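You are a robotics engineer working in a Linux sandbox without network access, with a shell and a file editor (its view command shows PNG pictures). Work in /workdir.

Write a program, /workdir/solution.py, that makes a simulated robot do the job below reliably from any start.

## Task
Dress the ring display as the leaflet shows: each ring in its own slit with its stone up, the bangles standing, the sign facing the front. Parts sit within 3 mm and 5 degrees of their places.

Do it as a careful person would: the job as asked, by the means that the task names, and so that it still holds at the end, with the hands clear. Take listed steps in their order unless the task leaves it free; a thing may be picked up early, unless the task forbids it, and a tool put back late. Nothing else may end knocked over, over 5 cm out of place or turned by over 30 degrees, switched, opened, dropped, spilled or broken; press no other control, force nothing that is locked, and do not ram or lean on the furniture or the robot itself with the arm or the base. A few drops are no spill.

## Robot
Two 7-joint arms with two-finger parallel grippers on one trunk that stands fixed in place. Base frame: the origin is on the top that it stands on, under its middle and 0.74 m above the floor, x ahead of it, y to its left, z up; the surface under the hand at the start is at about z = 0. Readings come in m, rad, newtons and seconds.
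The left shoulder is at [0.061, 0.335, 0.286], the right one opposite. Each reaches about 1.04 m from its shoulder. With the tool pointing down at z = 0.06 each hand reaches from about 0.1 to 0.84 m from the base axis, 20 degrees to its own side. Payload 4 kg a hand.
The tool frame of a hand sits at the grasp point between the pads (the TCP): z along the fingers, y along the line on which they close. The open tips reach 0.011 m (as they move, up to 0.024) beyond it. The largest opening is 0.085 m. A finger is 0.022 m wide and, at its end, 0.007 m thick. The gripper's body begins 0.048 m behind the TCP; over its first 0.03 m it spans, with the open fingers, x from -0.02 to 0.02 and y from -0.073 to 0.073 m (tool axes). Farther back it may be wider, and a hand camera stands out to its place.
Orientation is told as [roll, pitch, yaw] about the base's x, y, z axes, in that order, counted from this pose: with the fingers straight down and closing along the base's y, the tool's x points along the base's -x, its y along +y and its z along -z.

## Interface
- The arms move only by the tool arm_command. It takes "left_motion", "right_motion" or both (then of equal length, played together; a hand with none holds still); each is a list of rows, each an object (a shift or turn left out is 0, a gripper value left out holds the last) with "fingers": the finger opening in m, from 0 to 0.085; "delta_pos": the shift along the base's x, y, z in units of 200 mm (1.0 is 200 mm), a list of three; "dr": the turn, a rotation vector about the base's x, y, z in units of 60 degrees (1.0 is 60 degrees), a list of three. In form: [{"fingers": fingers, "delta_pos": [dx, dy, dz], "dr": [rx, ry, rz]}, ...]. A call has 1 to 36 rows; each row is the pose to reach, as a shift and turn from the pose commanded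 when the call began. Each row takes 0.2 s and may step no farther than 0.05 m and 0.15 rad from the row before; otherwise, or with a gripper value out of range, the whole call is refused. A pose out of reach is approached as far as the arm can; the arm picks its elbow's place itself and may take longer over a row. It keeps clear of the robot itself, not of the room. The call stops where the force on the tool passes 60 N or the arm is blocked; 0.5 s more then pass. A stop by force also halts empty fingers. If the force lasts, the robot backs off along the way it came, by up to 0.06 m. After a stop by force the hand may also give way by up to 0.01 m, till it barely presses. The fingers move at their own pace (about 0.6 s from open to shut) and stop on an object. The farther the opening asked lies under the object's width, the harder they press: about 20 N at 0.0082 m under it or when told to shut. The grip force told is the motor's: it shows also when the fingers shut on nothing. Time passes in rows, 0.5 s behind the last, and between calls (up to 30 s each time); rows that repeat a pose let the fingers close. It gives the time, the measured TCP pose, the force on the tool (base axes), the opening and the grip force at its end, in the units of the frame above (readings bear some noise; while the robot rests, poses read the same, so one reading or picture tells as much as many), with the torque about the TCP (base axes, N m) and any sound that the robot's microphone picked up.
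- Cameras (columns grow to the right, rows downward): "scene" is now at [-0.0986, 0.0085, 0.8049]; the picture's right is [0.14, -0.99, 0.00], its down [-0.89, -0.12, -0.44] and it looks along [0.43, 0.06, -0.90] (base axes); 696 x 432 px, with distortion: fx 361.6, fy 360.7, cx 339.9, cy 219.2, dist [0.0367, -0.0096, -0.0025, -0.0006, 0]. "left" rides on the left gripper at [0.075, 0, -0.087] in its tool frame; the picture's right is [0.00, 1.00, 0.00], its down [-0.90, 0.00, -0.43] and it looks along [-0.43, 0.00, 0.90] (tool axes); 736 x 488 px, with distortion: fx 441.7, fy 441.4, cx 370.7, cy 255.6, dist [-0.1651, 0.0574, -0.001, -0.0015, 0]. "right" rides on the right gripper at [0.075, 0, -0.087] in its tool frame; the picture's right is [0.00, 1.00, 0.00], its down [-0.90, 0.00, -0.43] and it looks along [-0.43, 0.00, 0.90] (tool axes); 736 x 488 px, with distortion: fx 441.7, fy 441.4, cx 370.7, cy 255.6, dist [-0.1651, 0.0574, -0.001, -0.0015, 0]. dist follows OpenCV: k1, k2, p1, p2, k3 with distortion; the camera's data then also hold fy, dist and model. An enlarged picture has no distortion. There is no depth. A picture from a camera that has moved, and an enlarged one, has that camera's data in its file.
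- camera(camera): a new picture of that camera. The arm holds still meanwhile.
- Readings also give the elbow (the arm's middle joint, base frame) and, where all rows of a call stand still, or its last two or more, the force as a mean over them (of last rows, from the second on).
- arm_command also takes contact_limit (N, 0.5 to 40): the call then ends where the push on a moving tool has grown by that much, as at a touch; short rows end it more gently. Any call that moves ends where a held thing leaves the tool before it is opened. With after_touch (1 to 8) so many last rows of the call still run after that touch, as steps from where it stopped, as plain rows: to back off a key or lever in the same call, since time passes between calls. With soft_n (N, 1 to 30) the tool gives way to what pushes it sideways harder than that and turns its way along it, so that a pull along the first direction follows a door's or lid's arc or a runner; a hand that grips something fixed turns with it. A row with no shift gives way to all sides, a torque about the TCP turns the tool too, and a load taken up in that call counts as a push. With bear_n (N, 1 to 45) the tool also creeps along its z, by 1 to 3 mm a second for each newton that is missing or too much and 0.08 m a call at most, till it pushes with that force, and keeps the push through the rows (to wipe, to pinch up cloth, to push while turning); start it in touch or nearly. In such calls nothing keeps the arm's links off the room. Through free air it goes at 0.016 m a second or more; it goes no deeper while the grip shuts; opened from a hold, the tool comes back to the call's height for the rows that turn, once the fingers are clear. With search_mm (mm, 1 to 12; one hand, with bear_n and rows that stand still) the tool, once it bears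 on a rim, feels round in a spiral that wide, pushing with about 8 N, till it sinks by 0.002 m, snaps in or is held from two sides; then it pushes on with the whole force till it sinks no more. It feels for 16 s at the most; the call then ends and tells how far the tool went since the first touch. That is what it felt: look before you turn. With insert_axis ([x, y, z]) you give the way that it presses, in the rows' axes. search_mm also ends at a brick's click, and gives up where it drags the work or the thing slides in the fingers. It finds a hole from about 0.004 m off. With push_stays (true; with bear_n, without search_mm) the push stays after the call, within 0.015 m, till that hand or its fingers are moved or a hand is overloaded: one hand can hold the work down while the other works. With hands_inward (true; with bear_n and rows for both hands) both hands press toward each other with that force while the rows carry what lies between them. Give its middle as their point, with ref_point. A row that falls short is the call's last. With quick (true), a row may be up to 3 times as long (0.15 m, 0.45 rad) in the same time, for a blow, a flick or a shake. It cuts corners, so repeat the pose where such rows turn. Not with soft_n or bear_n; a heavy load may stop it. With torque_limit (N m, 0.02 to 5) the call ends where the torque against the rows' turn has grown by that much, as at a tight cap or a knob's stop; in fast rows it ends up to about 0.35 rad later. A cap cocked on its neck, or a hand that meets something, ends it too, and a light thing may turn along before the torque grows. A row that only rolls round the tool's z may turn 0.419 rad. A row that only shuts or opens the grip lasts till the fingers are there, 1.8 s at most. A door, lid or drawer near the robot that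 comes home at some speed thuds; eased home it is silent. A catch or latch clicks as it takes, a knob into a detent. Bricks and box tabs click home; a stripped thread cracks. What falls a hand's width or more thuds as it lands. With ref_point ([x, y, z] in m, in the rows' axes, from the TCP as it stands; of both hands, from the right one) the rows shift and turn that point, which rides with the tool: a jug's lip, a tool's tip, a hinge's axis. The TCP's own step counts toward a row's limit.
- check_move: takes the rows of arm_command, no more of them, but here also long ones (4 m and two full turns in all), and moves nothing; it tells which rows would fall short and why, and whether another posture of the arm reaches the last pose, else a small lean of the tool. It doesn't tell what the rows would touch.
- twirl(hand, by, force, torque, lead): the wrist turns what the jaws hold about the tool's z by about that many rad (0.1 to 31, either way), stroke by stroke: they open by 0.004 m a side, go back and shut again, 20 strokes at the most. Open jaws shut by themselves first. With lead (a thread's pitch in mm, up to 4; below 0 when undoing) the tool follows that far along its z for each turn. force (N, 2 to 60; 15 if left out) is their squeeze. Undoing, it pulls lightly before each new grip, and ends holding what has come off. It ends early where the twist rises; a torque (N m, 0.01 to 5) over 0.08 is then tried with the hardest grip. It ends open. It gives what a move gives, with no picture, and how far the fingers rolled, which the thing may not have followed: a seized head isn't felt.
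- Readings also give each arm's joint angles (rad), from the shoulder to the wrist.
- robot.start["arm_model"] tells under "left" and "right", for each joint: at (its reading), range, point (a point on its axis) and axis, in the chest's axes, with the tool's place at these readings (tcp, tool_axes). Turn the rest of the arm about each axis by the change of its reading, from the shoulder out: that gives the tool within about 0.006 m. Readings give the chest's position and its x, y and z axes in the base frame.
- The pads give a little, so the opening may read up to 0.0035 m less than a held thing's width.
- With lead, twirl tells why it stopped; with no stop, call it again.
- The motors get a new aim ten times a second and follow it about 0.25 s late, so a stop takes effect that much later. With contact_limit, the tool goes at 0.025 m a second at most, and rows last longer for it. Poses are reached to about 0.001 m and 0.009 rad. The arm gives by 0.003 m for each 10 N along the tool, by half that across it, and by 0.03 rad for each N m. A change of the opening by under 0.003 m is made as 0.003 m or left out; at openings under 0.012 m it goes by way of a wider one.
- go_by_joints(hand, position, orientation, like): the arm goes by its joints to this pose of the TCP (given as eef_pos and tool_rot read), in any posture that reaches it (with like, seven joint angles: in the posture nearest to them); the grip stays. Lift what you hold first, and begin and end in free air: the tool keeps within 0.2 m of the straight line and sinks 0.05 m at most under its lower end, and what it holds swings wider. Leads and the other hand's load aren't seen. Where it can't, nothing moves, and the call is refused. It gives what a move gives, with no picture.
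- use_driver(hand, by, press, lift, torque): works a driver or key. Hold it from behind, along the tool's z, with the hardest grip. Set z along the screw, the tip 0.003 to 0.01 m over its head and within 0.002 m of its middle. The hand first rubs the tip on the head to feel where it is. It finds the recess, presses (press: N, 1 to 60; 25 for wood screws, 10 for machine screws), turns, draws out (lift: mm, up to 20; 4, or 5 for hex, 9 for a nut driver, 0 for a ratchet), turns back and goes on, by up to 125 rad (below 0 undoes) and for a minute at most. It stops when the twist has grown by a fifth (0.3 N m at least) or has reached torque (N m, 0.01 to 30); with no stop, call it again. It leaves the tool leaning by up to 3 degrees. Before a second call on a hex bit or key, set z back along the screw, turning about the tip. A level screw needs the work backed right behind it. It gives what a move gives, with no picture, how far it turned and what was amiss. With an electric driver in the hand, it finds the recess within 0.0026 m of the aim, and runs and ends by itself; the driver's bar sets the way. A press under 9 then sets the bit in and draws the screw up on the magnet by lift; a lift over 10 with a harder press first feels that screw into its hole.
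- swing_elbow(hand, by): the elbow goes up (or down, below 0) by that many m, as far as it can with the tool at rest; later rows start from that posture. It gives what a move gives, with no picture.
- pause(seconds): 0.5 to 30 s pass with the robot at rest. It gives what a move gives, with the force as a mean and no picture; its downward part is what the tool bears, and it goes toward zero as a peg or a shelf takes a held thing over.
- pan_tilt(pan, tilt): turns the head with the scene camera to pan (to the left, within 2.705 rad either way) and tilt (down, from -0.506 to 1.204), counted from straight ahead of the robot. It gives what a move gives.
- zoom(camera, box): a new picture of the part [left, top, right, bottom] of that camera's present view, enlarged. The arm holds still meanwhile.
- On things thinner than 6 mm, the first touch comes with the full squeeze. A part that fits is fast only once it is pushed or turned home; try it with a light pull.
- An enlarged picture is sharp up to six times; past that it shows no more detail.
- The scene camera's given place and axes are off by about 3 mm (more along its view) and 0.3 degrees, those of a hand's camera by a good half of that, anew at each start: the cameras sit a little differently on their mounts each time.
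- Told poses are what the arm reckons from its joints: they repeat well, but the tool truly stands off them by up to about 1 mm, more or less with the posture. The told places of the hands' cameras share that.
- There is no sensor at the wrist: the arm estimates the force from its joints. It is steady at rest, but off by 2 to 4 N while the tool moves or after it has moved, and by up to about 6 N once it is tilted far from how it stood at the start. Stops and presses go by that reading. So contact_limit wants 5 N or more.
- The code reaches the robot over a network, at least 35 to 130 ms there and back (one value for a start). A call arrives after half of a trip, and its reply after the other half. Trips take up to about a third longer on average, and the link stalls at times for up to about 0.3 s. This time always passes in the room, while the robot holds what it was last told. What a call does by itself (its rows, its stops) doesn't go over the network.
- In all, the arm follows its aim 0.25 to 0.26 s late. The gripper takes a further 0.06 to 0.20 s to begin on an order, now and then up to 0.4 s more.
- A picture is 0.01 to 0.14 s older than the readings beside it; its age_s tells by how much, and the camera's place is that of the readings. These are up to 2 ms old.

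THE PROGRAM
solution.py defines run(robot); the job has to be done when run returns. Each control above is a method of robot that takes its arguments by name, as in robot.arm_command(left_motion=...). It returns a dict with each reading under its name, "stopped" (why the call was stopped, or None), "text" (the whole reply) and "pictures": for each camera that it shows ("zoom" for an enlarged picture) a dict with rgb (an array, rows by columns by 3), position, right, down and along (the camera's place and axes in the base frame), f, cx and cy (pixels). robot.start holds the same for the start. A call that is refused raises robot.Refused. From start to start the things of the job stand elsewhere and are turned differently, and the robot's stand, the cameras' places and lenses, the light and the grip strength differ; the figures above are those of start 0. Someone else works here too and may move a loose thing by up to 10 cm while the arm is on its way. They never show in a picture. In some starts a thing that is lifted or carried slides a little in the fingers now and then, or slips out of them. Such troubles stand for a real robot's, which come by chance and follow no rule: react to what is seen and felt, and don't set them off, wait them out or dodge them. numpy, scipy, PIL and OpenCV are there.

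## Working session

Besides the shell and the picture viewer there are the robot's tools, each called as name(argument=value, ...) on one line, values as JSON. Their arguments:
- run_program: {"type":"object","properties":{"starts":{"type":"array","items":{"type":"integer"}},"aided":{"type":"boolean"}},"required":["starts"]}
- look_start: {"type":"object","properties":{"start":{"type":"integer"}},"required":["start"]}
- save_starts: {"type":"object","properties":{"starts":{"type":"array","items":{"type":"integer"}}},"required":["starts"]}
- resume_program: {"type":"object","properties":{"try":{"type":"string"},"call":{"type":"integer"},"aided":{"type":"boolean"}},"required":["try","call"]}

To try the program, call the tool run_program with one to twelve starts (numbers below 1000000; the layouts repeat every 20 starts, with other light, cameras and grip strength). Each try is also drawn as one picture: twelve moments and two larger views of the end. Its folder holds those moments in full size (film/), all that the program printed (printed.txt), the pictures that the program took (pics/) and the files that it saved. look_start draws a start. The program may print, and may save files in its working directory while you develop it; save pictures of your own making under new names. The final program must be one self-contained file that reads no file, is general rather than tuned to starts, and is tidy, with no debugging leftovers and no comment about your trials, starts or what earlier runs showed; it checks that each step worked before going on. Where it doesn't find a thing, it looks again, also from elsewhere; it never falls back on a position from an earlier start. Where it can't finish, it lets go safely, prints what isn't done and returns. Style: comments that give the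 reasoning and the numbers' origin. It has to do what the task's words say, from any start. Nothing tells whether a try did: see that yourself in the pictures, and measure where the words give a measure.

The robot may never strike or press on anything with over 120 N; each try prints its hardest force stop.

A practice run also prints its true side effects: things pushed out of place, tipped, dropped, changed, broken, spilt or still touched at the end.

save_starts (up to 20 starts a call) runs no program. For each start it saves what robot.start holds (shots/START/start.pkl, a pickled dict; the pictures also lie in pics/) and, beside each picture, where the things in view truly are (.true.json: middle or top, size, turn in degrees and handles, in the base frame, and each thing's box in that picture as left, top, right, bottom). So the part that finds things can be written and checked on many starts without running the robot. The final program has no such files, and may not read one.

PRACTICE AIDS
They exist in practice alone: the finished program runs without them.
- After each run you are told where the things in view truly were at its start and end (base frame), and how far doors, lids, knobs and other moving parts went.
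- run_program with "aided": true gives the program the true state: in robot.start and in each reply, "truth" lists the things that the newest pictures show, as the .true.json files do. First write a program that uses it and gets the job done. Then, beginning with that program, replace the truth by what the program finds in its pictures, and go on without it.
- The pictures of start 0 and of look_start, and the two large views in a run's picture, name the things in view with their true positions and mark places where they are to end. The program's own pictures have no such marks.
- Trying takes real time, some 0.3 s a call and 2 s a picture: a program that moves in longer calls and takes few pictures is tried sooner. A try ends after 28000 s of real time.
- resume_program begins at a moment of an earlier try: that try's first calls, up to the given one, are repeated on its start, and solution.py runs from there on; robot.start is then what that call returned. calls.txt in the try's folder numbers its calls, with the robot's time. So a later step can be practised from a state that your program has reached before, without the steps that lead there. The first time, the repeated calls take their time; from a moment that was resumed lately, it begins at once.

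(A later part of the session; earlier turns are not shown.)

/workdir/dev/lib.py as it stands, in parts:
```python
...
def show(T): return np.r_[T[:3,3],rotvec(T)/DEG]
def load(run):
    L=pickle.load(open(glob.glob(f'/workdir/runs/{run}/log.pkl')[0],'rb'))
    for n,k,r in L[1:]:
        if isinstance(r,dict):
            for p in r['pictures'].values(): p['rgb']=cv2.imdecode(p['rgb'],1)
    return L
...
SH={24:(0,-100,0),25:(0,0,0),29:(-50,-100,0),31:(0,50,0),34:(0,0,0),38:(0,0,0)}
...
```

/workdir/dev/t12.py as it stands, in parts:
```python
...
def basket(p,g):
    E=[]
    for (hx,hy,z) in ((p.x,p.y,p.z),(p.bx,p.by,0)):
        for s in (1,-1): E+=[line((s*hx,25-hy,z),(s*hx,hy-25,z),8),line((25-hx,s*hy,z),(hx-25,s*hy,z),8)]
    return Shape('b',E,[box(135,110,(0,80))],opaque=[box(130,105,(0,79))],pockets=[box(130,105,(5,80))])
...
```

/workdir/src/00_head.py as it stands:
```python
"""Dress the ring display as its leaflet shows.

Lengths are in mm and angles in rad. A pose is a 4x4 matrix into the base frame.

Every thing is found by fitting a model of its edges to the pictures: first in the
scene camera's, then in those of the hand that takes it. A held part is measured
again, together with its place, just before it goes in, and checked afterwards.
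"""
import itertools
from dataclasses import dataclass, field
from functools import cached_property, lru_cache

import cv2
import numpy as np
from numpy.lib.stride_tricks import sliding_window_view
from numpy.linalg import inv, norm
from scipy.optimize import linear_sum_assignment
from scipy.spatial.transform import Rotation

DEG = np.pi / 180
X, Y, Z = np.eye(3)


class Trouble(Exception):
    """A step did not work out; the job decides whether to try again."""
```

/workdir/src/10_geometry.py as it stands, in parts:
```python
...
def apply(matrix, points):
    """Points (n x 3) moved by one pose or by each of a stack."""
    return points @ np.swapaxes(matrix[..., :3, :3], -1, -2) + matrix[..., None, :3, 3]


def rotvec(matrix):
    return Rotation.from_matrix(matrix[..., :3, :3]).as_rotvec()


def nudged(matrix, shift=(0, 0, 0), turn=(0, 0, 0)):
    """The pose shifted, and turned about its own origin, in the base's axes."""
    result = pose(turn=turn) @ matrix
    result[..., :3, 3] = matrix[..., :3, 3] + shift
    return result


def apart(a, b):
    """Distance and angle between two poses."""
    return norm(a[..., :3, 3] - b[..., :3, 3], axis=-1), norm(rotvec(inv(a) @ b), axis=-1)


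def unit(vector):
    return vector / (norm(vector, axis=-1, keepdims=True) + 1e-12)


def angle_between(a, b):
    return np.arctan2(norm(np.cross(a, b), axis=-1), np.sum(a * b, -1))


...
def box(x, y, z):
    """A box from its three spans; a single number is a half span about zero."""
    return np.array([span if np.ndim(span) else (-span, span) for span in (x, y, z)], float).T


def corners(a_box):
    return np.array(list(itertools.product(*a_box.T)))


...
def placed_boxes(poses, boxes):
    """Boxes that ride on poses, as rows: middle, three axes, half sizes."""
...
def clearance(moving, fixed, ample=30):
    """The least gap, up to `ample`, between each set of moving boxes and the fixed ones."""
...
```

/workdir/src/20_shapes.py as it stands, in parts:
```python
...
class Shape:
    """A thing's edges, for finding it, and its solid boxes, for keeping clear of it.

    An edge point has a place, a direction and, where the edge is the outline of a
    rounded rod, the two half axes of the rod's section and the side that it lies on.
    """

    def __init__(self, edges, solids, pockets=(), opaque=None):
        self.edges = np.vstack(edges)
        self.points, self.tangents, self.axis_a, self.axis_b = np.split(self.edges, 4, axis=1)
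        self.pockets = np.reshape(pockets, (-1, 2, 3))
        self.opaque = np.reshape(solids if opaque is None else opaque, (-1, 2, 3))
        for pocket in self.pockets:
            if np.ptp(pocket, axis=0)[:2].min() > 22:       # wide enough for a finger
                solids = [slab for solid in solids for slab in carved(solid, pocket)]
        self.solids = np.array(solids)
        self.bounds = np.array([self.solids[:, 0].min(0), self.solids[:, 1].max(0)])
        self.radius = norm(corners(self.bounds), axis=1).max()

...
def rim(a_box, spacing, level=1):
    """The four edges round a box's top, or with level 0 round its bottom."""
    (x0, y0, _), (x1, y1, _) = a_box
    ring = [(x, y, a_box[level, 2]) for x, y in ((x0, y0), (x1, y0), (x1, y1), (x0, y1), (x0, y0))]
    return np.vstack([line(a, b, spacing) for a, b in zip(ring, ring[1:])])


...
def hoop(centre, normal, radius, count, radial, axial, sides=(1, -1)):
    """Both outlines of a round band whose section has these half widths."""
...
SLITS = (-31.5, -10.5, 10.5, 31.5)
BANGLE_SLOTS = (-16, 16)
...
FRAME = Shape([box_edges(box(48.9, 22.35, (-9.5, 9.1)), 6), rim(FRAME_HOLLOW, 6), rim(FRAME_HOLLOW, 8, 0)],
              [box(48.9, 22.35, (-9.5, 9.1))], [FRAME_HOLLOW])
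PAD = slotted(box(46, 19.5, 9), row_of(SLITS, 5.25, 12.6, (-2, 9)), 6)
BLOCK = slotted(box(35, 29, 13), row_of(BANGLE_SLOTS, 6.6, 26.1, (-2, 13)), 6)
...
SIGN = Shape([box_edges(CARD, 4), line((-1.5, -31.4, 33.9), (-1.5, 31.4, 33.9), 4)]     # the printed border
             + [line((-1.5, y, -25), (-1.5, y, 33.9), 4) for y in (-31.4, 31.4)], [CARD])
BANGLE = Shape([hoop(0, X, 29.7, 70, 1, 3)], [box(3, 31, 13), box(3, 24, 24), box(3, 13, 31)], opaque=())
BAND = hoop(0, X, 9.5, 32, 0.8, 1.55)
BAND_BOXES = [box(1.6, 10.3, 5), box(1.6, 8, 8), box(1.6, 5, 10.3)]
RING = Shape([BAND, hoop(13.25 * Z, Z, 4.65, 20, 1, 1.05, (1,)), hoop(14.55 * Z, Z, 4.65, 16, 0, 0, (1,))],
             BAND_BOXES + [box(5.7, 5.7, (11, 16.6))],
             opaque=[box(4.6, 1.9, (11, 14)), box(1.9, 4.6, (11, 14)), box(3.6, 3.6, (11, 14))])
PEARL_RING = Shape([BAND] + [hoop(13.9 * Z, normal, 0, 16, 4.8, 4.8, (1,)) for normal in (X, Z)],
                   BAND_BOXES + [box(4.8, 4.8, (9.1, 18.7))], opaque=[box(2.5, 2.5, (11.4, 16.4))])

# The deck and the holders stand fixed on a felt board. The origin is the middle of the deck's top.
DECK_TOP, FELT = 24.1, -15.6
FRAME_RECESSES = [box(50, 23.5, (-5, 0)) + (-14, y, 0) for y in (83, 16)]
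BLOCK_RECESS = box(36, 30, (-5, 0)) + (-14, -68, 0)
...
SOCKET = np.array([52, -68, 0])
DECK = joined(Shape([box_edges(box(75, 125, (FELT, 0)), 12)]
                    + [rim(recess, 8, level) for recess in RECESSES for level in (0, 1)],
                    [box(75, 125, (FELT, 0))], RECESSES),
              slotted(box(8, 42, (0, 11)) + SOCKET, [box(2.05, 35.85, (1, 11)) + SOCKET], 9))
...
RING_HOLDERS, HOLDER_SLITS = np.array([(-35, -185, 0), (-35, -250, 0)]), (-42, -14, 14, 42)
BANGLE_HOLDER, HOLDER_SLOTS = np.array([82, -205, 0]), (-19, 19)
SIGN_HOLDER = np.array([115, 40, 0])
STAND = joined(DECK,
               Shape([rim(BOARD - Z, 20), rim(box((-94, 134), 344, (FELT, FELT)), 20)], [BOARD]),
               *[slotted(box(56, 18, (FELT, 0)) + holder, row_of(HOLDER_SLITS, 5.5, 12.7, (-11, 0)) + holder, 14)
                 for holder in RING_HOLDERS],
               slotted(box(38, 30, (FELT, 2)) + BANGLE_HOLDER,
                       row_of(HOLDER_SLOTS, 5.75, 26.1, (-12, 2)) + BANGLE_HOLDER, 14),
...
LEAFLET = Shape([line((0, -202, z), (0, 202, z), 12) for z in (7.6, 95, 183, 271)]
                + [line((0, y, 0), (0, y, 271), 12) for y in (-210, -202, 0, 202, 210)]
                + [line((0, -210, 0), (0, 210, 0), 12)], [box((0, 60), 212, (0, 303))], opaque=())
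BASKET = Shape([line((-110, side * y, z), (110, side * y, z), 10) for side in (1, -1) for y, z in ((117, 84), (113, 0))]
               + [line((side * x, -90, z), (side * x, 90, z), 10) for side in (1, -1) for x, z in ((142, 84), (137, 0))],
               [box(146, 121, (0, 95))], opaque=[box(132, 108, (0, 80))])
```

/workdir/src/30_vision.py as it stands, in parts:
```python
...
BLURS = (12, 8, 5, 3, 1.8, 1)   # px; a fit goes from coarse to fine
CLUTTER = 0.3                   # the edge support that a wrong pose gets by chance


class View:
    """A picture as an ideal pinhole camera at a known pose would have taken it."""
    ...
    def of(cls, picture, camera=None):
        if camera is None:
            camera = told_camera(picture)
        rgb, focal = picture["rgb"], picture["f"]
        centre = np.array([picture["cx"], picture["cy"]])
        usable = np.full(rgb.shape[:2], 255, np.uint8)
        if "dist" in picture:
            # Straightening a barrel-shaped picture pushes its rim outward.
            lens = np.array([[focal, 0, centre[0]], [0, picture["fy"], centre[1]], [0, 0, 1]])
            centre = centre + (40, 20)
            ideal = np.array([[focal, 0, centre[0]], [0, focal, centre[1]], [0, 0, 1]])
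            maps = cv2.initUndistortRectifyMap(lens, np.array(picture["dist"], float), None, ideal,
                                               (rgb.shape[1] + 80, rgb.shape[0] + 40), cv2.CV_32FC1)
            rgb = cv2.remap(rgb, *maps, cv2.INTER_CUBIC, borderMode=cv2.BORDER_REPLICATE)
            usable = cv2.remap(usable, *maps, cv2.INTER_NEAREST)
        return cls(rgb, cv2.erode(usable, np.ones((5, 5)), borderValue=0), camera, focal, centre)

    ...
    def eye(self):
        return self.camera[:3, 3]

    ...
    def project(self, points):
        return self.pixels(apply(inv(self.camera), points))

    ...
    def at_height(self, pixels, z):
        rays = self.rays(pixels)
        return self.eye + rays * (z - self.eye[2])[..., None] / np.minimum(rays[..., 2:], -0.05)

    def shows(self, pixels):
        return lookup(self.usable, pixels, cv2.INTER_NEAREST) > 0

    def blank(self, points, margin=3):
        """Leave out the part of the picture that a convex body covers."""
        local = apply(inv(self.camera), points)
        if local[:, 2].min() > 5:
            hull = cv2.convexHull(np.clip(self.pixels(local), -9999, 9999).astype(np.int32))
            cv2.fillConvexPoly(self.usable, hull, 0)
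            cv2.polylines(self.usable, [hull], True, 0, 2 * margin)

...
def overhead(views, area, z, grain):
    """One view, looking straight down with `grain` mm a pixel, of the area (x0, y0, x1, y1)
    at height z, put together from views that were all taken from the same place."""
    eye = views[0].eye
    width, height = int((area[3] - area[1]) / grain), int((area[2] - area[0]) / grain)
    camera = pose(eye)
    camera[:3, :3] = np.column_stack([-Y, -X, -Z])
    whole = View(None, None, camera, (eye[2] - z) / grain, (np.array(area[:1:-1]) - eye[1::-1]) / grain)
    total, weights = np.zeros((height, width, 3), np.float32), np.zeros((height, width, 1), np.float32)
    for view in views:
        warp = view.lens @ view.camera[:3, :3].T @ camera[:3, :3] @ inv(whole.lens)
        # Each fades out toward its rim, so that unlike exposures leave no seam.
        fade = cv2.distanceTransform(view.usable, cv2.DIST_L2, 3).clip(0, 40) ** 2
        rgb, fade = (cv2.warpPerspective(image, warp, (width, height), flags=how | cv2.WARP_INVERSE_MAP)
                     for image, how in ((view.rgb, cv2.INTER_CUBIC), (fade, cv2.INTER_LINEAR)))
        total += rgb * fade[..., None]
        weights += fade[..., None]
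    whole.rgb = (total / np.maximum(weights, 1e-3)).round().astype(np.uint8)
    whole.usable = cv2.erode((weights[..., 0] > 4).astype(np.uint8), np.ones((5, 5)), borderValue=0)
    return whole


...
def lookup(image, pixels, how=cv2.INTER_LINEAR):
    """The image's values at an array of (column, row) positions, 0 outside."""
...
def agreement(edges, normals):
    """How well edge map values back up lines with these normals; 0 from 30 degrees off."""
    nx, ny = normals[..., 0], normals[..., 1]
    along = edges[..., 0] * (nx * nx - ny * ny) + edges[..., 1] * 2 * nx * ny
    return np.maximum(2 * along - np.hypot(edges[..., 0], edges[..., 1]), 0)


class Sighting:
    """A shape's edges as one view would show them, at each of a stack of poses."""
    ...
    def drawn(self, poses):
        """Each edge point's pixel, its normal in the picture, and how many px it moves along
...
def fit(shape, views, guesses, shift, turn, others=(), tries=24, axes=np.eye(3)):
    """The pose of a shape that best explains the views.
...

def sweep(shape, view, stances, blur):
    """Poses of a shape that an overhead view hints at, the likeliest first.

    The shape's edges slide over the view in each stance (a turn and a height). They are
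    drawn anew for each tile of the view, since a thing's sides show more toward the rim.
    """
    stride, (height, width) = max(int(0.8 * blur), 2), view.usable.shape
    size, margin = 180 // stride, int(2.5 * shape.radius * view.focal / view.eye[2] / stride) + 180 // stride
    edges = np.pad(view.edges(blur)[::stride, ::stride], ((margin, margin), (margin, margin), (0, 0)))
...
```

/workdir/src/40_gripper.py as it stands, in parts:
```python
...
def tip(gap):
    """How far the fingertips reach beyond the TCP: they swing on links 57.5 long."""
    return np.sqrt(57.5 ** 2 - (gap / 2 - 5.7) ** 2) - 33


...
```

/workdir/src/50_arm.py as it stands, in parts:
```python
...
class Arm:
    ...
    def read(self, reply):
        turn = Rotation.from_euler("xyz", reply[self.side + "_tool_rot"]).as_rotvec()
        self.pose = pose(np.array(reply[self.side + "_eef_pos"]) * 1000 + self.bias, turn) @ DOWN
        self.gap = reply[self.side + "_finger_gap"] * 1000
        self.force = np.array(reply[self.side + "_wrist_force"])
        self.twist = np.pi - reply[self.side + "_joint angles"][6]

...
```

```bash
cd /workdir && python - <<'E'
s=open('src/20_shapes.py').read()
s=s.replace('''    rounded rod, the two half axes of the rod's section and the side that it lies on.
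    """

    def __init__(self, edges, solids, pockets=(), opaque=None):
        self.edges = np.vstack(edges)
''','''    rounded rod, the two half axes of the rod's section and the side that it lies on.
    The tinted points are those whose colour tells the thing from others of its shape.
    """

    def __init__(self, edges, solids, pockets=(), opaque=None, tinted=()):
        self.edges, self.tinted = np.vstack(edges), np.reshape(tinted, (-1, 3))
''')
s=s.replace('''BANGLE = Shape([hoop(0, X, 29.7, 70, 1, 3)], [box(3, 31, 13), box(3, 24, 24), box(3, 13, 31)], opaque=())
''','''BANGLE = Shape([hoop(0, X, 29.7, 70, 1, 3)], [box(3, 30.7, 13), box(3, 23, 23), box(3, 13, 30.7)],
               opaque=(), tinted=hoop(0, X, 30, 24, 0, 0, (1,))[:, :3])
''')
s=s.replace('''box(3.6, 3.6, (11, 14))])
''','''box(3.6, 3.6, (11, 14))],
             tinted=hoop(15.3 * Z, Z, 1.8, 7, 0, 0, (1,))[:, :3])
''')
s=s.replace('''opaque=[box(2.5, 2.5, (11.4, 16.4))])
''','''opaque=[box(2.5, 2.5, (11.4, 16.4))],
                   tinted=hoop(15 * Z, Z, 1.8, 7, 0, 0, (1,))[:, :3])
''')
open('src/20_shapes.py','w').write(s)

v=open('src/30_vision.py').read()
v=v[:v.index('def sweep(')]
v+='''def likeness(rgb, colour):
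    """How like a colour the values are, from 0 to 1. Shade matters less than hue."""
    ratios = np.log((rgb + np.float32(5)) / np.float32(colour + 5))
    shade = ratios.mean(-1, keepdims=True)
    return np.exp(-(((ratios - 0.7 * shade) / 0.2) ** 2).sum(-1))


def tint(view, shape, at):
    return np.median(lookup(view.rgb, view.project(apply(at, shape.tinted))), axis=0)


def sweep(shape, view, stances, blur, colour=None):
    """Poses of a shape that an overhead view hints at, the likeliest first.

    The shape's edges slide over the view in each stance (a turn and a height). They are
    drawn anew for each tile of the view, since a thing's sides show more toward the rim.
    """
    stride, (height, width) = max(int(0.8 * blur), 2), view.usable.shape
    scale = view.focal / view.eye[2] / stride
    size = int(view.eye[2] / 6 * scale)
    margin = size + int(3 * shape.radius * scale)
    # One map for each of twelve edge directions, an empty one for hidden points, one for colour.
    edges = view.edges(blur)[::stride, ::stride]
    maps = [np.minimum(agreement(edges, np.float32([np.cos(angle), np.sin(angle)])), 1) - np.float32(CLUTTER)
            for angle in np.arange(12) * np.pi / 12]
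    maps.append(0 * maps[0])
    if colour is not None:
        maps.append(np.float32(TINT) * likeness(view.rgb[::stride, ::stride], colour))
    maps = np.pad(maps, ((0, 0), (margin, margin), (margin, margin)), constant_values=-CLUTTER)
    windows = sliding_window_view(maps, (size, size), (1, 2))

    def slid(which, pixels):
        places = np.clip(np.round(pixels / stride).astype(int) + margin - size // 2, 0,
                         np.array(windows.shape[2:0:-1]) - 1)
        return np.array([windows[one, at[:, 1], at[:, 0]].mean(0) for one, at in zip(which, places)])

    hints = []
    for corner in itertools.product(range(0, width // stride, size), range(0, height // stride, size)):
        poses = stances.copy()
        poses[:, :3, 3] = view.at_height((np.array(corner) + size // 2) * stride, stances[:, 2, 3])
        sighting = Sighting(view, shape, poses)
        pixels, normals, _ = sighting.drawn(poses)
        directions = np.round(np.arctan2(normals[..., 1], normals[..., 0]) * 12 / np.pi).astype(int) % 12
        scores = slid(np.where(sighting.behind, 12, directions), pixels)
        if colour is not None:
            scores += slid([13] * len(poses), view.project(apply(poses, shape.tinted)))
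        best = scores.max(0)
        for row, column in np.argwhere((best == cv2.dilate(best, np.ones((9, 9)))) & (best > 0)):
            hint = stances[scores[:, row, column].argmax()].copy()
            hint[:3, 3] = view.at_height((np.array(corner) + (column, row)) * stride, hint[2, 3])
            hints.append((best[row, column], hint))
    return [hint for _, hint in sorted(hints, key=lambda scored: -scored[0])]


'''
v=v.replace('''CLUTTER = 0.3                   # the edge support that a wrong pose gets by chance
''','''CLUTTER = 0.3                   # the edge support that a wrong pose gets by chance
TINT = 0.25                     # the right colour counts about as much as a clear outline
''')
v=v.replace('''    whole.usable = cv2.erode((weights[..., 0] > 4).astype(np.uint8), np.ones((5, 5)), borderValue=0)
''','''    whole.usable = cv2.erode((weights[..., 0] > 4).astype(np.uint8), np.ones((5, 5)), borderValue=0)
''')
open('src/30_vision.py','w').write(v)
h=open('src/00_head.py').read().replace('from scipy.optimize import linear_sum_assignment\n','').replace('cached_property, lru_cache','cached_property'); open('src/00_head.py','w').write(h)
E
cat > src/60_parts.py <<'E'
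# ---------------------------------------------------------------- parts and their places

@dataclass(eq=False)
class Grip:
    tool: np.ndarray        # the tool's pose in the part's frame, with the fingers shut on it
    width: float
    cost: float = 0
    flat: bool = False      # the part lies so flat that the fingertips first feel for the ground


def pinches(point, closing, down, width, depth, cost=0, leans=(0,), flat=False):
    """Grips at a point, with the camera on either side. The fingers reach `depth` past the
    point; where they lean about the closing line, their leading corner does."""
    grips = []
    for lean, side in itertools.product(np.array(leans) * DEG, (1, -1)):
        tool = pose(point)
        tool[:3, :3] = np.column_stack([side * np.cross(closing, down), side * closing, down])
        inset = (depth - 11 * abs(np.sin(lean))) / np.cos(lean)
        grips.append(Grip(tool @ pose(turn=lean * Y) @ pose((inset - tip(width)) * Z), width, cost, flat))
    return grips


def stances(turns, count, height, span=2 * np.pi):
    """Each of the turns at `count` headings."""
    headings = pose(height * Z, np.linspace(0, span, count, endpoint=False)[:, None] * Z)
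    return (headings[:, None] @ pose(turn=turns).reshape(-1, 4, 4)).reshape(-1, 4, 4)


@dataclass(eq=False)
class Kind:
    shape: Shape
    grips: list
    stances: np.ndarray     # how it may be found lying about
    rests: np.ndarray       # how it can be laid down, on ground at z = 0
    blur: float = 5         # px for the search: about a tenth of its size
    least: float = 0.42     # the least quality of a true fit in a hand's camera
    homes: list = field(default_factory=list)       # its slots in the holders, on the stand
    sunk: float = 0         # how deep it stands in these
    turns: np.ndarray = field(default_factory=lambda: pose(turn=[0 * Z, np.pi * Z]))    # that leave it alike


LEANS = (-36, -24, -12, 0, 12, 24, 36)


def box_kind(shape, grips):
    half = shape.bounds[1, 2]
    return Kind(shape, grips, stances(0 * Z, 24, half + 7, np.pi), stances(0 * Z, 4, -shape.bounds[0, 2], np.pi))


def ring_kind(shape, head, width):
    """A ring goes into its slit held by the head; the fingertips must end above the band's
    shoulders. A lying ring rests on its head and the far side of its band."""
    grips = [grip for lean in LEANS for aside in (-6, 0, 6)
             for grip in pinches((aside, 0, head), Y, -Z, width,
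                                 3.3 * np.cos(lean * DEG) ** 3 + 11 * abs(np.sin(lean * DEG)),
                                 abs(aside) / 3 + abs(lean) / 12, (lean,))
             if abs(grip.tool[:3, 0] @ ((aside, 0, 0))) < 7 and (aside == 0 or lean == 0)]
    slope = (width / 2 - 1.8) / (head + 10.3)
    lying = pose((1.55 + 10.3 * slope) * Z, (np.pi / 2 - slope) * Y)
    ahead, _, up = lying[:3, :3]
    depth = lying[2, 3] - 0.5
    for angle in (-30, 0, 30):
        turn = pose(turn=up * angle * DEG)[:3, :3]
        grips += pinches(turn @ ahead * -5, turn @ Y, -up, 20.6, depth, abs(angle) / 15, flat=True)
    for aside in (-5, 0, 5):
        grips += pinches(3.2 * ahead + aside * Y, ahead, -up, 27, depth, 3 + abs(aside) / 5, flat=True)
    tilts = np.array([80, 55, 30])[:, None] * DEG * Y
    return Kind(shape, grips, np.vstack([stances(tilts, 24, 13), stances(0 * Z, 8, 25, np.pi)]),
                stances(0 * Z, 8, 0) @ lying, blur=1.8, least=0.3, sunk=9,
                homes=[holder + (x, 0, 1.3) for holder in RING_HOLDERS for x in HOLDER_SLITS])


FRAMES = box_kind(FRAME, [grip for x in (0, 15, 30) for grip in pinches((x, 0, 9.1), Y, -Z, 44.7, 10, x / 12, LEANS)]
                  + [grip for x in (0, 25) for grip in pinches((x, 21.3, 9.1), Y, -Z, 2.1, 10, 6 + x / 12, LEANS)]
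                  + pinches((47.85, 0, 9.1), X, -Z, 2.1, 10, 7, LEANS[1:-1]))
PADS = box_kind(PAD, [grip for x in (0, 15, 30) for grip in pinches((x, 0, 9), Y, -Z, 39, 7, x / 10, LEANS)])
BLOCKS = box_kind(BLOCK, [grip for x in (0, 12, 22) for grip in pinches((x, 0, 13), Y, -Z, 58, 14, x / 8, LEANS)]
                  + [grip for y in (0, 15) for grip in pinches((0, y, 13), X, -Z, 70, 14, 1 + y / 8, LEANS)])
RINGS, PEARL_RINGS = ring_kind(RING, 13.3, 12.4), ring_kind(PEARL_RING, 13.9, 10)
BANGLES = Kind(BANGLE,
               pinches(30.7 * Z, X, -Z, 6, 14)
               + pinches(-4 * Z, Y, X, 61.4, 2.5, flat=True) + pinches(-29.7 * Z, Z, X, 4, 2.5, 3, flat=True),
               np.vstack([stances(np.pi / 2 * Y, 1, 10), stances([72 * DEG * Y, 55 * DEG * Y, 0 * Y], 12, 22)]),
               stances(np.pi / 2 * Y, 1, 3), blur=3, least=0.35, sunk=13,
               homes=[BANGLE_HOLDER + (x, 0, 20.3) for x in HOLDER_SLOTS],
               turns=(pose(turn=[0 * Z, np.pi * Z])[:, None]
                      @ pose(turn=np.arange(0, 360, 3)[:, None] * DEG * X)).reshape(-1, 4, 4))
FACE_UP_OR_DOWN = [np.pi / 2 * Y, -np.pi / 2 * Y]
SIGNS = Kind(SIGN,
             [grip for y in (-15, 0, 15) for grip in pinches((0, y, 37.5), X, -Z, 3, 18, abs(y) / 8, LEANS[1:-1])]
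             + [grip for down in (X, -X) for grip in pinches(-5 * Z, Y, down, 70, 1, flat=True)
                + pinches(0 * Z, Z, down, 75, 1, 3, flat=True)],
             stances(FACE_UP_OR_DOWN + [72 * DEG * Y, -72 * DEG * Y], 36, 12), stances(FACE_UP_OR_DOWN, 8, 1.5),
             blur=3, sunk=10, homes=[SIGN_HOLDER + (0, 0, 22.5)], turns=np.eye(4)[None])

# Red, green and blue of the stones and bangles, as shares of those of the deck's top.
COLOURS = {"orange": (0.93, 0.59, 0.33), "red": (0.84, 0.35, 0.39), "pink": (0.91, 0.53, 0.78),
           "pearl": (1.11, 1.2, 1.44), "black": (0.38, 0.33, 0.36), "purple": (0.63, 0.4, 0.99),
           "green": (0.39, 0.72, 0.5), "blue": (0.38, 0.44, 0.96),
           "gold": (0.87, 0.79, 0.66), "silver": (0.83, 0.82, 0.86)}


@dataclass(eq=False)
class Thing:
    name: str
    shape: Shape
    pose: np.ndarray = None     # None while it is not known

    def solids(self):
        return placed_boxes(self.pose, self.shape.solids)


@dataclass(eq=False)
class Place:
    host: Thing
    offset: np.ndarray          # the part's pose in the host's frame
    depth: float = 0            # how far it goes in below the rim
    drop: float = 0             # how far above its seat the fingers have to let it go

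    @property
    def pose(self):
        return self.host.pose @ self.offset


class Part(Thing):
    def __init__(self, name, kind, place):
        super().__init__(name, kind.shape)
        self.kind, self.place = kind, place
        self.colour = COLOURS.get(name.split()[0])
        self.checked = False    # whether a hand's camera has seen it where it is
        self.last = None        # where it was before it was lost
        self.missed = []        # where a hand's camera has looked for it in vain

    def lose(self):
        if self.pose is not None:
            self.last, self.pose, self.checked = self.pose, None, False

    def alike(self, at):
        """That one of the poses which look the same as `at` that is nearest to its own."""
        poses = at @ self.kind.turns
        return poses[apart(poses, self.pose)[1].argmin()]

    def sits(self):
        """Whether it is in its place, with a margin for the cameras' error."""
        if self.pose is None or self.place.host.pose is None:
            return False
        distance, angle = apart(self.alike(self.place.pose), self.pose)
        return distance < 2.3 and angle < 3.8 * DEG


def leaflet_steps(stand):
    """The parts with their places, in the leaflet's order. Its rows run from front to back."""
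    frames = [Part("frame", FRAMES, Place(stand, pose((*recess.mean(0)[:2], 4.5)), 5)) for recess in FRAME_RECESSES]
    pads = [Part("pad", PADS, Place(frame, pose(3.5 * Z), 14.6, 4.5)) for frame in frames]
    rows = ("orange", "red", "pink", "pearl"), ("black", "purple", "green", "blue")
    rings = [Part(stone + " ring", PEARL_RINGS if stone == "pearl" else RINGS, Place(pad, pose((x, 0, 10)), 9.3))
             for pad, row in zip(pads, rows) for stone, x in zip(row, SLITS)]
    block = Part("block", BLOCKS, Place(stand, pose((*BLOCK_RECESS.mean(0)[:2], 8)), 5))
    bangles = [Part(metal + " bangle", BANGLES, Place(block, pose((x, 0, 31.3)), 12.4))
               for metal, x in zip(("gold", "silver"), BANGLE_SLOTS)]
    sign = Part("sign", SIGNS, Place(stand, pose(SOCKET + 38.5 * Z), 10))
    return frames + pads + rings + [block] + bangles + [sign]


E
cat > src/70_table.py <<'E'
# ---------------------------------------------------------------- what is on the table

WORK_AREA = (40, -640, 560, 580)
# The table top, the arms' pedestals and the head's mast.
FIXED = [box((-200, 900), 900, (-50, 0)), box((-70, 35), 40, (0, 900))] + [
    part + (60, y, 0) for y in (-330, 330) for part in (box(48, 24, (0, 345)), box(36, 36, (0, 345)), box(24, 48, (0, 345)))]


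class Table:
    def __init__(self, robot):
        self.robot = robot
        self.stand, self.leaflet, self.basket = Thing("stand", STAND), Thing("leaflet", LEAFLET), Thing("basket", BASKET)
        self.parts = leaflet_steps(self.stand)

    def things(self, without=None):
        return [thing for thing in [self.stand, self.leaflet, self.basket] + self.parts
                if thing.pose is not None and thing is not without]

    def near(self, point, without=None):
        """The things that can hide some of a part at this point."""
        return [thing for thing in self.things(without) if norm(thing.pose[:3, 3] - point) < thing.shape.radius + 90]

    def obstacles(self, without=None):
        if self.stand.pose is None:
            # Before the first look: nothing stands over 120 high but the leaflet at the back.
            room = placed_boxes(np.eye(4), np.array([box((0, 900), 900, (0, 120)), box((400, 900), 450, (0, 270))]))
        else:
            # The table stands in a corner, with walls to the left and behind.
            room = placed_boxes(self.stand.pose, np.array([box(900, (640, 900), 900), box((430, 900), 900, 900)]))
        return np.vstack([placed_boxes(np.eye(4), np.array(FIXED)), room]
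                         + [thing.solids() for thing in self.things(without)])

    def zoom(self, wide, points):
        pixels = wide.project(points) - BORDER
        size = np.array(wide.usable.shape[::-1]) - 2 * BORDER
        corner_box = [*np.clip(pixels.min(0), 0, size - 20), *np.clip(pixels.max(0), 20, size)]
        return View.of(self.robot.zoom(camera="scene", box=[int(edge) for edge in corner_box])["pictures"]["zoom"])

    def survey(self):
        """Look over the table with the scene camera: check what is known, find what is not."""
        self.robot.pan_tilt(pan=0., tilt=1.2)
        wide = View.of(self.robot.camera(camera="scene")["pictures"]["scene"])
        xs, ys = np.linspace(*WORK_AREA[::2], 3), np.linspace(*WORK_AREA[1::2], 5)
        tiles = [self.zoom(wide, corners(box((x0 - 12, x1 + 12), (y0 - 12, y1 + 12), (20, 20))))
                 for x0, x1 in zip(xs, xs[1:]) for y0, y1 in zip(ys, ys[1:])]
        view = overhead(tiles, WORK_AREA, 20, 0.7)
        guesses = sweep(DECK, view, pose(DECK_TOP * Z, np.arange(-45, 46, 5)[:, None] * DEG * Z), 8)[:3]
        found = fit(STAND, [view], guesses, 5, DEG) if guesses else None
        if found is None or found.quality < 0.45:
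            raise Trouble("the deck is not to be seen")
        if self.stand.pose is None:
            # The camera judges distance worst, but the stand is known to lie flat on the table.
            self.stand.pose = pose(view.at_height(view.project(found.pose[None, :3, 3])[0], np.array(DECK_TOP)),
                                   rotvec(found.pose) * Z)
        correction = self.stand.pose @ inv(found.pose)
        if self.leaflet.pose is None:
            behind = self.zoom(wide, apply(self.stand.pose, corners(box((150, 360), 330, (-20, 260)))))
            behind.camera, wide.camera = correction @ behind.camera, correction @ wide.camera
            self.find_neighbours(behind, wide)
        view.camera = correction @ view.camera
        view = overhead([view], WORK_AREA, 20, 0.7)
        self.white = self.deck_colour(view)
        self.blank_neighbours(view)
        for part in self.parts:
            if part.pose is not None:
                evidence, found = self.weigh(part, view, part.pose, 1, 2 * DEG)
                if found.coverage > 0.25 and (evidence < 0.07 or apart(found.pose, part.pose)[0] > 2.5):
                    part.lose()
        self.search(view)

    def find_neighbours(self, behind, wide):
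        """The leaflet leans back by 30 degrees behind the board; the basket is to its right."""
        def spread(xs, ys, z):
            return self.stand.pose @ np.array([pose((x, y, z - DECK_TOP), turn * DEG * Z)
                                               for x in xs for y in ys for turn in (-6, 0, 6)])

        guesses = spread(range(170, 261, 30), range(-150, 151, 30), 2) @ pose(turn=29 * DEG * Y)
        self.leaflet.pose = fit(LEAFLET, [behind], guesses, (20, 20, 2), (0.01, 0.02, 0.07)).pose
        guesses = spread(range(95, 216, 30), range(-560, -469, 30), 0)
        self.basket.pose = fit(BASKET, [wide], guesses, (20, 20, 2), (0.005, 0.005, 0.07)).pose

    def blank_neighbours(self, view):
        view.blank(apply(self.leaflet.pose, corners(box(0, 212, (-2, 303)))))
        view.blank(apply(self.basket.pose, corners(box(136, 111, (0, 90)))))

    def deck_colour(self, view):
        """The median colour of the deck's rim, which no part covers."""
        pixels = view.project(apply(self.stand.pose, rim(box(69, 116, 0), 5)[:, :3]))
        return np.median(lookup(view.rgb, pixels[view.shows(pixels)]), axis=0)

    def weigh(self, part, view, guess, shift, turn):
        """Fit a part near a guess, and tell how much speaks for its being there."""
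        found = fit(part.shape, [view], guess, shift, turn, self.near(guess[:3, 3], part), tries=8)
        evidence = found.score
        if part.colour:
            evidence += TINT * likeness(tint(view, part.shape, found.pose), self.white * part.colour)
        return evidence, found

    def search(self, view):
        """Look for the lost parts in an overhead view: in the slots first, then anywhere."""
        for anywhere in (False, True):
            for part in self.parts:
                if part.pose is None:
                    self.search_for(part, view, anywhere)

    def search_for(self, part, view, anywhere):
        kind = part.kind
        others = np.vstack([thing.solids() for thing in self.things() if thing in self.parts] + [np.zeros((0, 5, 3))])
        taken = [other.pose[:3, 3] for other in self.parts if other.pose is not None]
        seats = [self.stand.pose @ pose(home) for home in kind.homes] + [
            other.place.pose for other in self.parts if other.name.split()[-1] == part.name.split()[-1]
            and other.place.host.pose is not None and other.place.host in (self.stand, *self.parts)]
        seats = [seat for seat in seats if all(norm(seat[:3, 3] - at) > 3 for at in taken)]
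        tries = [self.weigh(part, view, seat, 0.8, 2 * DEG) for seat in seats]
        if anywhere:
            colour = self.white * part.colour if part.colour else None
            hints = sweep(part.shape, view, kind.stances, kind.blur, colour)[:14]
            tries += [self.weigh(part, view, self.rested(part, hint, view.eye), (3, 3, 1.2), 8 * DEG)
                      for hint in hints]
        best = 0.13 if anywhere else 0.45 if kind is BANGLES else 0.2
        for evidence, found in tries:
            evidence -= 0.08 * sum(norm(found.pose[:3, 3] - at) < 12 for at in part.missed)
            if evidence > best and all(norm(found.pose[:3, 3] - at) > 3 for at in taken):
                best, part.pose = evidence, found.pose

    def rested(self, part, guess, eye):
        """The guess moved along the line of sight until the part rests on something."""
        way = unit(guess[:3, 3] - eye)
        poses = nudged(guess, np.arange(25, -60, -1)[:, None] * way)
        free = clearance(placed_boxes(poses, part.shape.solids), self.obstacles(part), 1) > -1.5
        return poses[free.argmax()] if free.any() else guess


E
python - <<'E'
v=open('/workdir/src/30_vision.py').read()
v=v.replace('''            centre = centre + (40, 20)
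''','''            centre = centre + BORDER
''').replace('''(rgb.shape[1] + 80, rgb.shape[0] + 40), cv2.CV_32FC1)''','''tuple(rgb.shape[1::-1] + 2 * BORDER), cv2.CV_32FC1)''')
v=v.replace('''TINT = 0.25 ''','''BORDER = np.array([40, 20])     # px; straightening a barrel-shaped picture pushes its rim outward
TINT = 0.25 ''').replace('''            # Straightening a barrel-shaped picture pushes its rim outward.
''','')
open('/workdir/src/30_vision.py','w').write(v)
E
cat > dev/t15.py <<'E'
from lib import *
def fake(s):
    L=load(f'010_start{s}'); Zs=[r for n,k,r in L if n=='zoom']; sc=[r for n,k,r in L if n=='camera' and k['camera']=='scene'][0]; q=Zs[1:]+Zs[:1]
    return types.SimpleNamespace(pan_tilt=lambda **k:0,camera=lambda **k:sc,zoom=lambda **k:q.pop(0))
w=Table.weigh; log={}
def weigh(self,part,*a):
    r=w(self,part,*a); log.setdefault(part,[]).append((r[0],r[1].pose)); return r
Table.weigh=weigh
for s in map(int,sys.argv[1:]) if sys.argv[1:] else SH:
    t=time.time(); T=Table(fake(s)); T.survey(); tr=json.load(open(f'/workdir/shots/{s%20}/pics/000_scene.true.json'))['things']
    print(s,show(T.stand.pose),T.white,'t %.1f'%(time.time()-t)); R=[]
    for p in T.parts:
        if p.pose is None: R.append(p.name+' LOST'); continue
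        key={'frame':'frame','pad':'ring pad','block':'block','sign':'sign'}.get(p.name,p.name.split()[0]+' ')
        c=apply(p.pose,p.shape.bounds.mean(0)[None])[0]; b=min((x for x in tr if key in x['name'] and(key!='red ' or x['name'][:3]=='red')),key=lambda x:norm(np.array(x['centre'])*1000-c))
        ev=max(e for e,P in log[p] if norm(P[:3,3]-p.pose[:3,3])<8); alt=max([e for e,P in log[p] if all(norm(P[:3,3]-q.pose[:3,3])>8 for q in T.parts if q.pose is not None and (q is p or q.name==p.name))]+[-1])
        R.append('%s %s tilt %.0f/%d ev %.2f/%.2f'%(p.name,(c-np.array(b['centre'])*1000).round().astype(int),angle_between(p.pose[:3,2],Z)/DEG,b['tilt'],ev,alt))
    print('   ','; '.join(R))
E
cd dev; python t15.py
```

```text
Traceback (most recent call last):
  File "/workdir/dev/t15.py", line 10, in <module>
    t=time.time(); T=Table(fake(s)); T.survey(); tr=json.load(open(f'/workdir/shots/{s%20}/pics/000_scene.true.json'))['things']
                                     ~~~~~~~~^^
  File "src", line 1041, in survey
  File "src", line 1076, in search
  File "src", line 1090, in search_for
  File "src", line 1101, in rested
  File "src", line 51, in nudged
    v=View.of(p,nudged(told_camera(p),(1.33,-.3,-.05))@C); T=pose(p['tcp']*1000); T[:3,:3]=p['R']; v.tool=T; v.gap=p['gap']*1000; v.truth=p.get('truth')
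    ^^^^^^^^^^^^^^
ValueError: could not broadcast input array from shape (85,3) into shape (3,)
```

```bash
cd /workdir && sed -i 's/    result = pose(turn=turn) @ matrix/    result = pose(shift, turn) @ matrix/' src/10_geometry.py && cd dev && python t15.py
```

```text
24 [ 271.44 -101.4    24.1    -0.     -0.      0.03] [200. 175. 138.] t 6.7
    frame [ 4 -1 -2] tilt 5/0 ev 0.37/0.18; frame [ 3 -1 -2] tilt 1/0 ev 0.35/0.33; pad [ 4 -1 -1] tilt 0/0 ev 0.34/0.24; pad [-5 -6 14] tilt 2/0 ev 0.29/0.24; orange ring [ 4 -2  0] tilt 5/1 ev 0.31/0.11; red ring [ 3 -1 -1] tilt 1/1 ev 0.28/0.11; pink ring [ 3 -2 -1] tilt 80/80 ev 0.46/0.22; pearl ring [ 4 -1  0] tilt 4/1 ev 0.39/0.12; black ring [ 4 -2  0] tilt 5/1 ev 0.32/0.11; purple ring [ 3 -1 -1] tilt 2/1 ev 0.27/0.11; green ring [ 3 -1 -1] tilt 2/1 ev 0.29/0.11; blue ring [ 4 -1  0] tilt 4/1 ev 0.34/-0.04; block [ 4 -2 -2] tilt 0/0 ev 0.27/0.07; gold bangle [ 3 -1 -1] tilt 1/0 ev 0.48/0.38; silver bangle [ 3 -1 -1] tilt 2/0 ev 0.50/-1.00; sign [ 3 -1  0] tilt 4/3 ev 0.26/-0.21
25 [268.6    1.36  24.1    0.     0.     0.06] [184. 157. 121.] t 6.8
    frame [ 1  1 -1] tilt 9/9 ev 0.28/0.18; frame [ 1  2 -2] tilt 4/0 ev 0.23/0.23; pad [ 1  2 -2] tilt 1/0 ev 0.34/0.25; pad [-8 -4 15] tilt 4/0 ev 0.29/0.25; orange ring [1 2 0] tilt 4/1 ev 0.20/0.06; red ring [1 1 0] tilt 7/1 ev 0.23/0.06; pink ring [ 1  2 -1] tilt 3/1 ev 0.22/0.06; pearl ring [ 1  2 -1] tilt 2/1 ev 0.35/0.12; black ring [1 2 0] tilt 4/1 ev 0.28/0.01; purple ring [2 1 0] tilt 5/1 ev 0.23/0.01; green ring [2 2 0] tilt 5/1 ev 0.25/-0.06; blue ring [ 1  2 -1] tilt 75/80 ev 0.31/0.22; block [ 1  1 -2] tilt 0/0 ev 0.32/0.08; gold bangle [ 0  2 -1] tilt 1/0 ev 0.52/0.40; silver bangle [ 0  2 -1] tilt 2/0 ev 0.53/-1.00; sign [0 1 0] tilt 4/3 ev 0.26/-0.22
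29 [221.12 -95.96  24.1    0.     0.     0.14] [217. 196. 160.] t 6.2Traceback (most recent call last):
  File "/workdir/dev/t15.py", line 15, in <module>
    c=apply(p.pose,p.shape.bounds.mean(0)[None])[0]; b=min((x for x in tr if key in x['name'] and(key!='red ' or x['name'][:3]=='red')),key=lambda x:norm(np.array(x['centre'])*1000-c))
                                                       ~~~^^^^^^^^^^^^^^^^^^^^^^^^^^^^^^^^^^^^^^^^^^^^^^^^^^^^^^^^^^^^^^^^^^^^^^^^^^^^^^^^^^^^^^^^^^^^^^^^^^^^^^^^^^^^^^^^^^^^^^^^^^^^^^
ValueError: min() iterable argument is empty
```

```bash
cd /workdir && python - <<'E'
v=open('src/30_vision.py').read()
v=v.replace('''def likeness(rgb''','''def unexplained(view, things):
    """The view without the edgels that these things account for."""
    where, doubled = view.edgels
    tree, keep = KDTree(where), np.ones(len(where), bool)
    for thing in things:
        sighting = Sighting(view, thing.shape, thing.pose[None])
        pixels, normals, _ = (values[sighting.seen] for values in sighting.drawn(thing.pose[None]))
        pairs = KDTree(pixels).sparse_distance_matrix(tree, 15, output_type="ndarray")
        point, edgel = pairs["i"], pairs["j"]
        keep[edgel[(abs(np.sum((where[edgel] - pixels[point]) * normals[point], 1)) < 2.2)
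                   & (agreement(unit(doubled[edgel]), normals[point]) > 0.5)]] = False
    rest = View(view.rgb, view.usable, view.camera, view.focal, view.centre)
    rest.edgels = where[keep], doubled[keep]
    return rest


def likeness(rgb''')
open('src/30_vision.py','w').write(v)
h=open('src/00_head.py').read().replace('from scipy.spatial.transform','from scipy.spatial import KDTree\nfrom scipy.spatial.transform'); open('src/00_head.py','w').write(h)
t=open('src/70_table.py').read()
a=t.index('    def weigh('); b=t.index('    def rested(')
t=t[:a]+'''    def match(self, part, view, at):
        """How like the part's own the colour at that pose is."""
        return likeness(tint(view, part.shape, at), self.white * part.colour) if part.colour else 1

    def weigh(self, part, view, guess, shift=0.8, turn=2 * DEG):
        """Fit a part near a guess, and tell how much speaks for its being there."""
        found = fit(part.shape, [view], guess, shift, turn, self.near(guess[:3, 3], part), tries=8)
        doubt = 0.08 * sum(norm(found.pose[:3, 3] - at) < 12 for at in part.missed)
        return found.score + (TINT * self.match(part, view, found.pose) if part.colour else 0) - doubt, found

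    def vacant(self, part, at):
        """Whether a part at this pose would be clear of the other parts, slots aside."""
        others = [other for other in self.parts if other.pose is not None and other is not part]
        hosts = [other for other in others if other.shape is part.place.host.shape
                 and norm(at[:2, 3] - other.pose[:2, 3]) < other.shape.radius]
        solids = [other.solids() for other in others if other not in hosts]
        return not solids or clearance(placed_boxes(at[None], part.shape.solids), np.vstack(solids), 1)[0] > -2

    def seats(self, part):
        """The free places, in the holders and on the deck, that are made for such a part."""
        places = [Place(self.stand, pose(home), part.kind.sunk) for home in part.kind.homes]
        places += [other.place for other in self.parts
                   if other.place.host.pose is not None and other.kind.homes == part.kind.homes
                   and other.place.host.shape is part.place.host.shape and other.place.depth == part.place.depth]
        return [place for place in places if self.vacant(part, place.pose)]

    def search(self, view):
        """Look for the lost parts in an overhead view: in the slots first, then anywhere."""
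        for part in self.parts:
            if part.pose is None and part.colour:
                part.take_best([self.weigh(part, view, seat.pose) for seat in self.seats(part)
                                if self.match(part, view, seat.pose) > 0.4], 0.15)
        for part in self.parts:
            if part.pose is None:
                rest = unexplained(view, self.things())
                colour = self.white * part.colour if part.colour else None
                hints = sweep(part.shape, rest, part.kind.stances, part.kind.blur, colour)[:12]
                tries = [self.weigh(part, rest, self.rested(part, hint, view.eye), (3, 3, 1.2), 8 * DEG)
                         for hint in hints] + [self.weigh(part, rest, seat.pose) for seat in self.seats(part)]
                part.take_best([one for one in tries if self.vacant(part, one[1].pose)], 0.1)

'''+t[b:]
t=t.replace('self.weigh(part, view, part.pose, 1, 2 * DEG)','self.weigh(part, view, part.pose)')
t=t.replace('''                   if other.place.host.pose is not None and other.kind.homes == part.kind.homes
                   and other.place.host.shape is part.place.host.shape and other.place.depth == part.place.depth]''','''                   if other.sort == part.sort and other.place.host.pose is not None]''')
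open('src/70_table.py','w').write(t)
p=open('src/60_parts.py').read()
p=p.replace('''        self.colour = COLOURS.get(name.split()[0])
''','''        self.colour, self.sort = COLOURS.get(name.split()[0]), name.split()[-1]
''').replace('''    def alike(self''','''    def take_best(self, tries, least):
        """Take the pose of the best-backed of some fits, if that is backed well enough."""
        for evidence, found in tries:
            if evidence > least:
                least, self.pose = evidence, found.pose

    def alike(self''')
open('src/60_parts.py','w').write(p)
t=open('dev/t15.py').read().replace("b=min((x for x in tr if key in x['name'] and(key!='red ' or x['name'][:3]=='red')),","b=min([x for x in tr if key in x['name'] and(key!='red ' or x['name'][:3]=='red')] or [dict(centre=c/1000,tilt=-1)],"); open('dev/t15.py','w').write(t)
E
cd dev; python t15.py
```

```text
24 [ 271.44 -101.4    24.1    -0.     -0.      0.03] [200. 175. 138.] t 10.2
    frame [ 4 -1 -2] tilt 5/0 ev 0.37/0.10; frame [ 3 -1 -2] tilt 1/0 ev 0.35/0.10; pad [ 4 -1 -1] tilt 0/0 ev 0.33/-0.03; pad [ 4 -1 -2] tilt 1/0 ev 0.21/-0.03; orange ring [ 4 -2  0] tilt 5/1 ev 0.31/-1.00; red ring [ 3 -1 -1] tilt 1/1 ev 0.28/-1.00; pink ring [ 3 -2 -1] tilt 80/80 ev 0.46/0.27; pearl ring [ 4 -1  0] tilt 4/1 ev 0.39/-1.00; black ring [ 4 -2  0] tilt 5/1 ev 0.32/-1.00; purple ring [ 3 -1 -1] tilt 2/1 ev 0.27/-1.00; green ring [ 3 -1 -1] tilt 2/1 ev 0.29/-1.00; blue ring [ 4 -1  0] tilt 4/1 ev 0.34/-1.00; block [ 4 -2 -2] tilt 0/0 ev 0.21/0.02; gold bangle [ 3 -1 -1] tilt 1/0 ev 0.48/-1.00; silver bangle [ 3 -1 -1] tilt 2/0 ev 0.50/-1.00; sign [ 3 -1  0] tilt 4/3 ev 0.21/0.10
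25 [268.6    1.36  24.1    0.     0.     0.06] [184. 157. 121.] t 10.9
    frame [ 1  1 -1] tilt 9/9 ev 0.27/0.09; frame [ 1  2 -2] tilt 4/0 ev 0.23/0.09; pad [ 1  2 -2] tilt 1/0 ev 0.34/0.00; pad [ 1  2 -2] tilt 1/0 ev 0.25/0.00; orange ring [1 2 0] tilt 4/1 ev 0.20/-1.00; red ring [1 1 0] tilt 7/1 ev 0.23/-1.00; pink ring [ 1  2 -1] tilt 3/1 ev 0.22/-1.00; pearl ring [ 1  2 -1] tilt 2/1 ev 0.35/-1.00; black ring [1 2 0] tilt 4/1 ev 0.28/-1.00; purple ring [2 1 0] tilt 5/1 ev 0.23/-1.00; green ring [2 2 0] tilt 5/1 ev 0.25/-1.00; blue ring [ 1  2 -1] tilt 75/80 ev 0.31/0.21; block [ 1  1 -2] tilt 0/0 ev 0.32/-0.03; gold bangle [ 0  2 -1] tilt 1/0 ev 0.52/-1.00; silver bangle [ 0  2 -1] tilt 2/0 ev 0.53/-1.00; sign [0 1 0] tilt 4/3 ev 0.20/0.09
29 [221.12 -95.96  24.1    0.     0.     0.14] [217. 196. 160.] t 9.5
    frame [ 2  4 -2] tilt 0/0 ev 0.34/0.10; frame [ 3  5 -2] tilt 6/0 ev 0.31/0.10; pad [2 3 1] tilt 8/7 ev 0.27/0.04; pad LOST; orange ring [0 0 0] tilt 3/-1 ev 0.28/-1.00; red ring [ 3  5 -1] tilt 2/1 ev 0.28/-1.00; pink ring [4 4 0] tilt 5/1 ev 0.28/-1.00; pearl ring [4 4 0] tilt 4/1 ev 0.37/-1.00; black ring [4 4 0] tilt 4/1 ev 0.36/-1.00; purple ring [ 3  4 -1] tilt 3/1 ev 0.28/-1.00; green ring [0 0 0] tilt 4/-1 ev 0.29/-1.00; blue ring [4 4 0] tilt 4/1 ev 0.28/-1.00; block [ 4  4 -2] tilt 0/0 ev 0.27/0.00; gold bangle [ 3  5 -1] tilt 2/0 ev 0.41/-1.00; silver bangle [ 3  5 -1] tilt 2/0 ev 0.49/-1.00; sign [2 4 0] tilt 3/3 ev 0.24/0.11
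31 [265.94  54.28  24.1    0.     0.    -0.12] [210. 190. 156.] t 8.7
    frame [-1  4 -2] tilt 5/0 ev 0.46/0.03; frame [-3  3  0] tilt 8/7 ev 0.27/0.03; pad [-2  4  0] tilt 9/8 ev 0.20/-0.00; pad [-1  4 -1] tilt 13/13 ev 0.19/-0.00; orange ring [-1  4  0] tilt 5/1 ev 0.28/-1.00; red ring [-2  5  0] tilt 6/1 ev 0.29/-1.00; pink ring [-2  4  0] tilt 3/1 ev 0.22/-1.00; pearl ring [-2  5  0] tilt 5/1 ev 0.36/-1.00; black ring [-2  5  0] tilt 5/1 ev 0.29/-1.00; purple ring [-2  4  0] tilt 4/1 ev 0.29/-1.00; green ring [-2  4  0] tilt 5/1 ev 0.25/-1.00; blue ring [-2  4  0] tilt 4/1 ev 0.30/-1.00; block [-3  3 -1] tilt 11/11 ev 0.22/0.10; gold bangle [-3  5 -1] tilt 1/0 ev 0.39/-1.00; silver bangle [-3  5 -1] tilt 1/0 ev 0.46/-1.00; sign [-3  4  0] tilt 4/3 ev 0.22/0.10
34 [269.5   -0.24  24.1    0.     0.    -0.18] [217. 189. 162.] t 11.1
    frame [ 3  0 -2] tilt 0/0 ev 0.39/0.16; frame [ 1 -1  0] tilt 9/9 ev 0.36/0.16; pad [ 2  0 -2] tilt 0/0 ev 0.22/-0.01; pad [ 3 -1  0] tilt 7/9 ev 0.15/-0.02; orange ring [2 0 0] tilt 5/1 ev 0.27/-1.00; red ring [1 0 0] tilt 7/1 ev 0.25/-1.00; pink ring [ 1  1 -1] tilt 4/1 ev 0.22/-1.00; pearl ring [1 0 0] tilt 5/1 ev 0.35/-1.00; black ring [2 0 0] tilt 4/1 ev 0.27/-1.00; purple ring [1 0 0] tilt 4/1 ev 0.27/-1.00; green ring [1 0 0] tilt 35/32 ev 0.36/0.22; blue ring [1 0 0] tilt 4/1 ev 0.30/-1.00; block [ 1 -1 -2] tilt 0/0 ev 0.16/-0.04; gold bangle [ 0  0 -1] tilt 1/0 ev 0.46/-1.00; silver bangle [ 0  0 -1] tilt 2/0 ev 0.46/-1.00; sign [ 1 -1  0] tilt 4/4 ev 0.19/0.08
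38 [269.6    1.5   24.1    0.    -0.    -0.03] [228. 199. 154.] t 9.2
    frame [ 2  1 -2] tilt 1/0 ev 0.35/0.10; frame [ 2  2 -2] tilt 0/0 ev 0.33/0.10; pad [0 2 1] tilt 13/15 ev 0.32/0.13; pad [ 2  2 -2] tilt 1/0 ev 0.29/0.13; orange ring [2 2 0] tilt 5/1 ev 0.20/-1.00; red ring [2 2 0] tilt 5/1 ev 0.28/-1.00; pink ring [ 1  4 -1] tilt 3/1 ev 0.22/-1.00; pearl ring [ 1  2 -1] tilt 3/1 ev 0.34/-1.00; black ring [2 2 0] tilt 4/1 ev 0.32/-1.00; purple ring [2 1 0] tilt 4/1 ev 0.27/-1.00; green ring [2 2 0] tilt 4/1 ev 0.28/-1.00; blue ring [2 1 0] tilt 4/1 ev 0.32/-1.00; block [ 2  1 -2] tilt 0/0 ev 0.35/0.07; gold bangle [ 1  2 -1] tilt 1/0 ev 0.48/-1.00; silver bangle [ 1  2 -1] tilt 2/0 ev 0.48/-1.00; sign [1 1 0] tilt 4/3 ev 0.24/0.09
```

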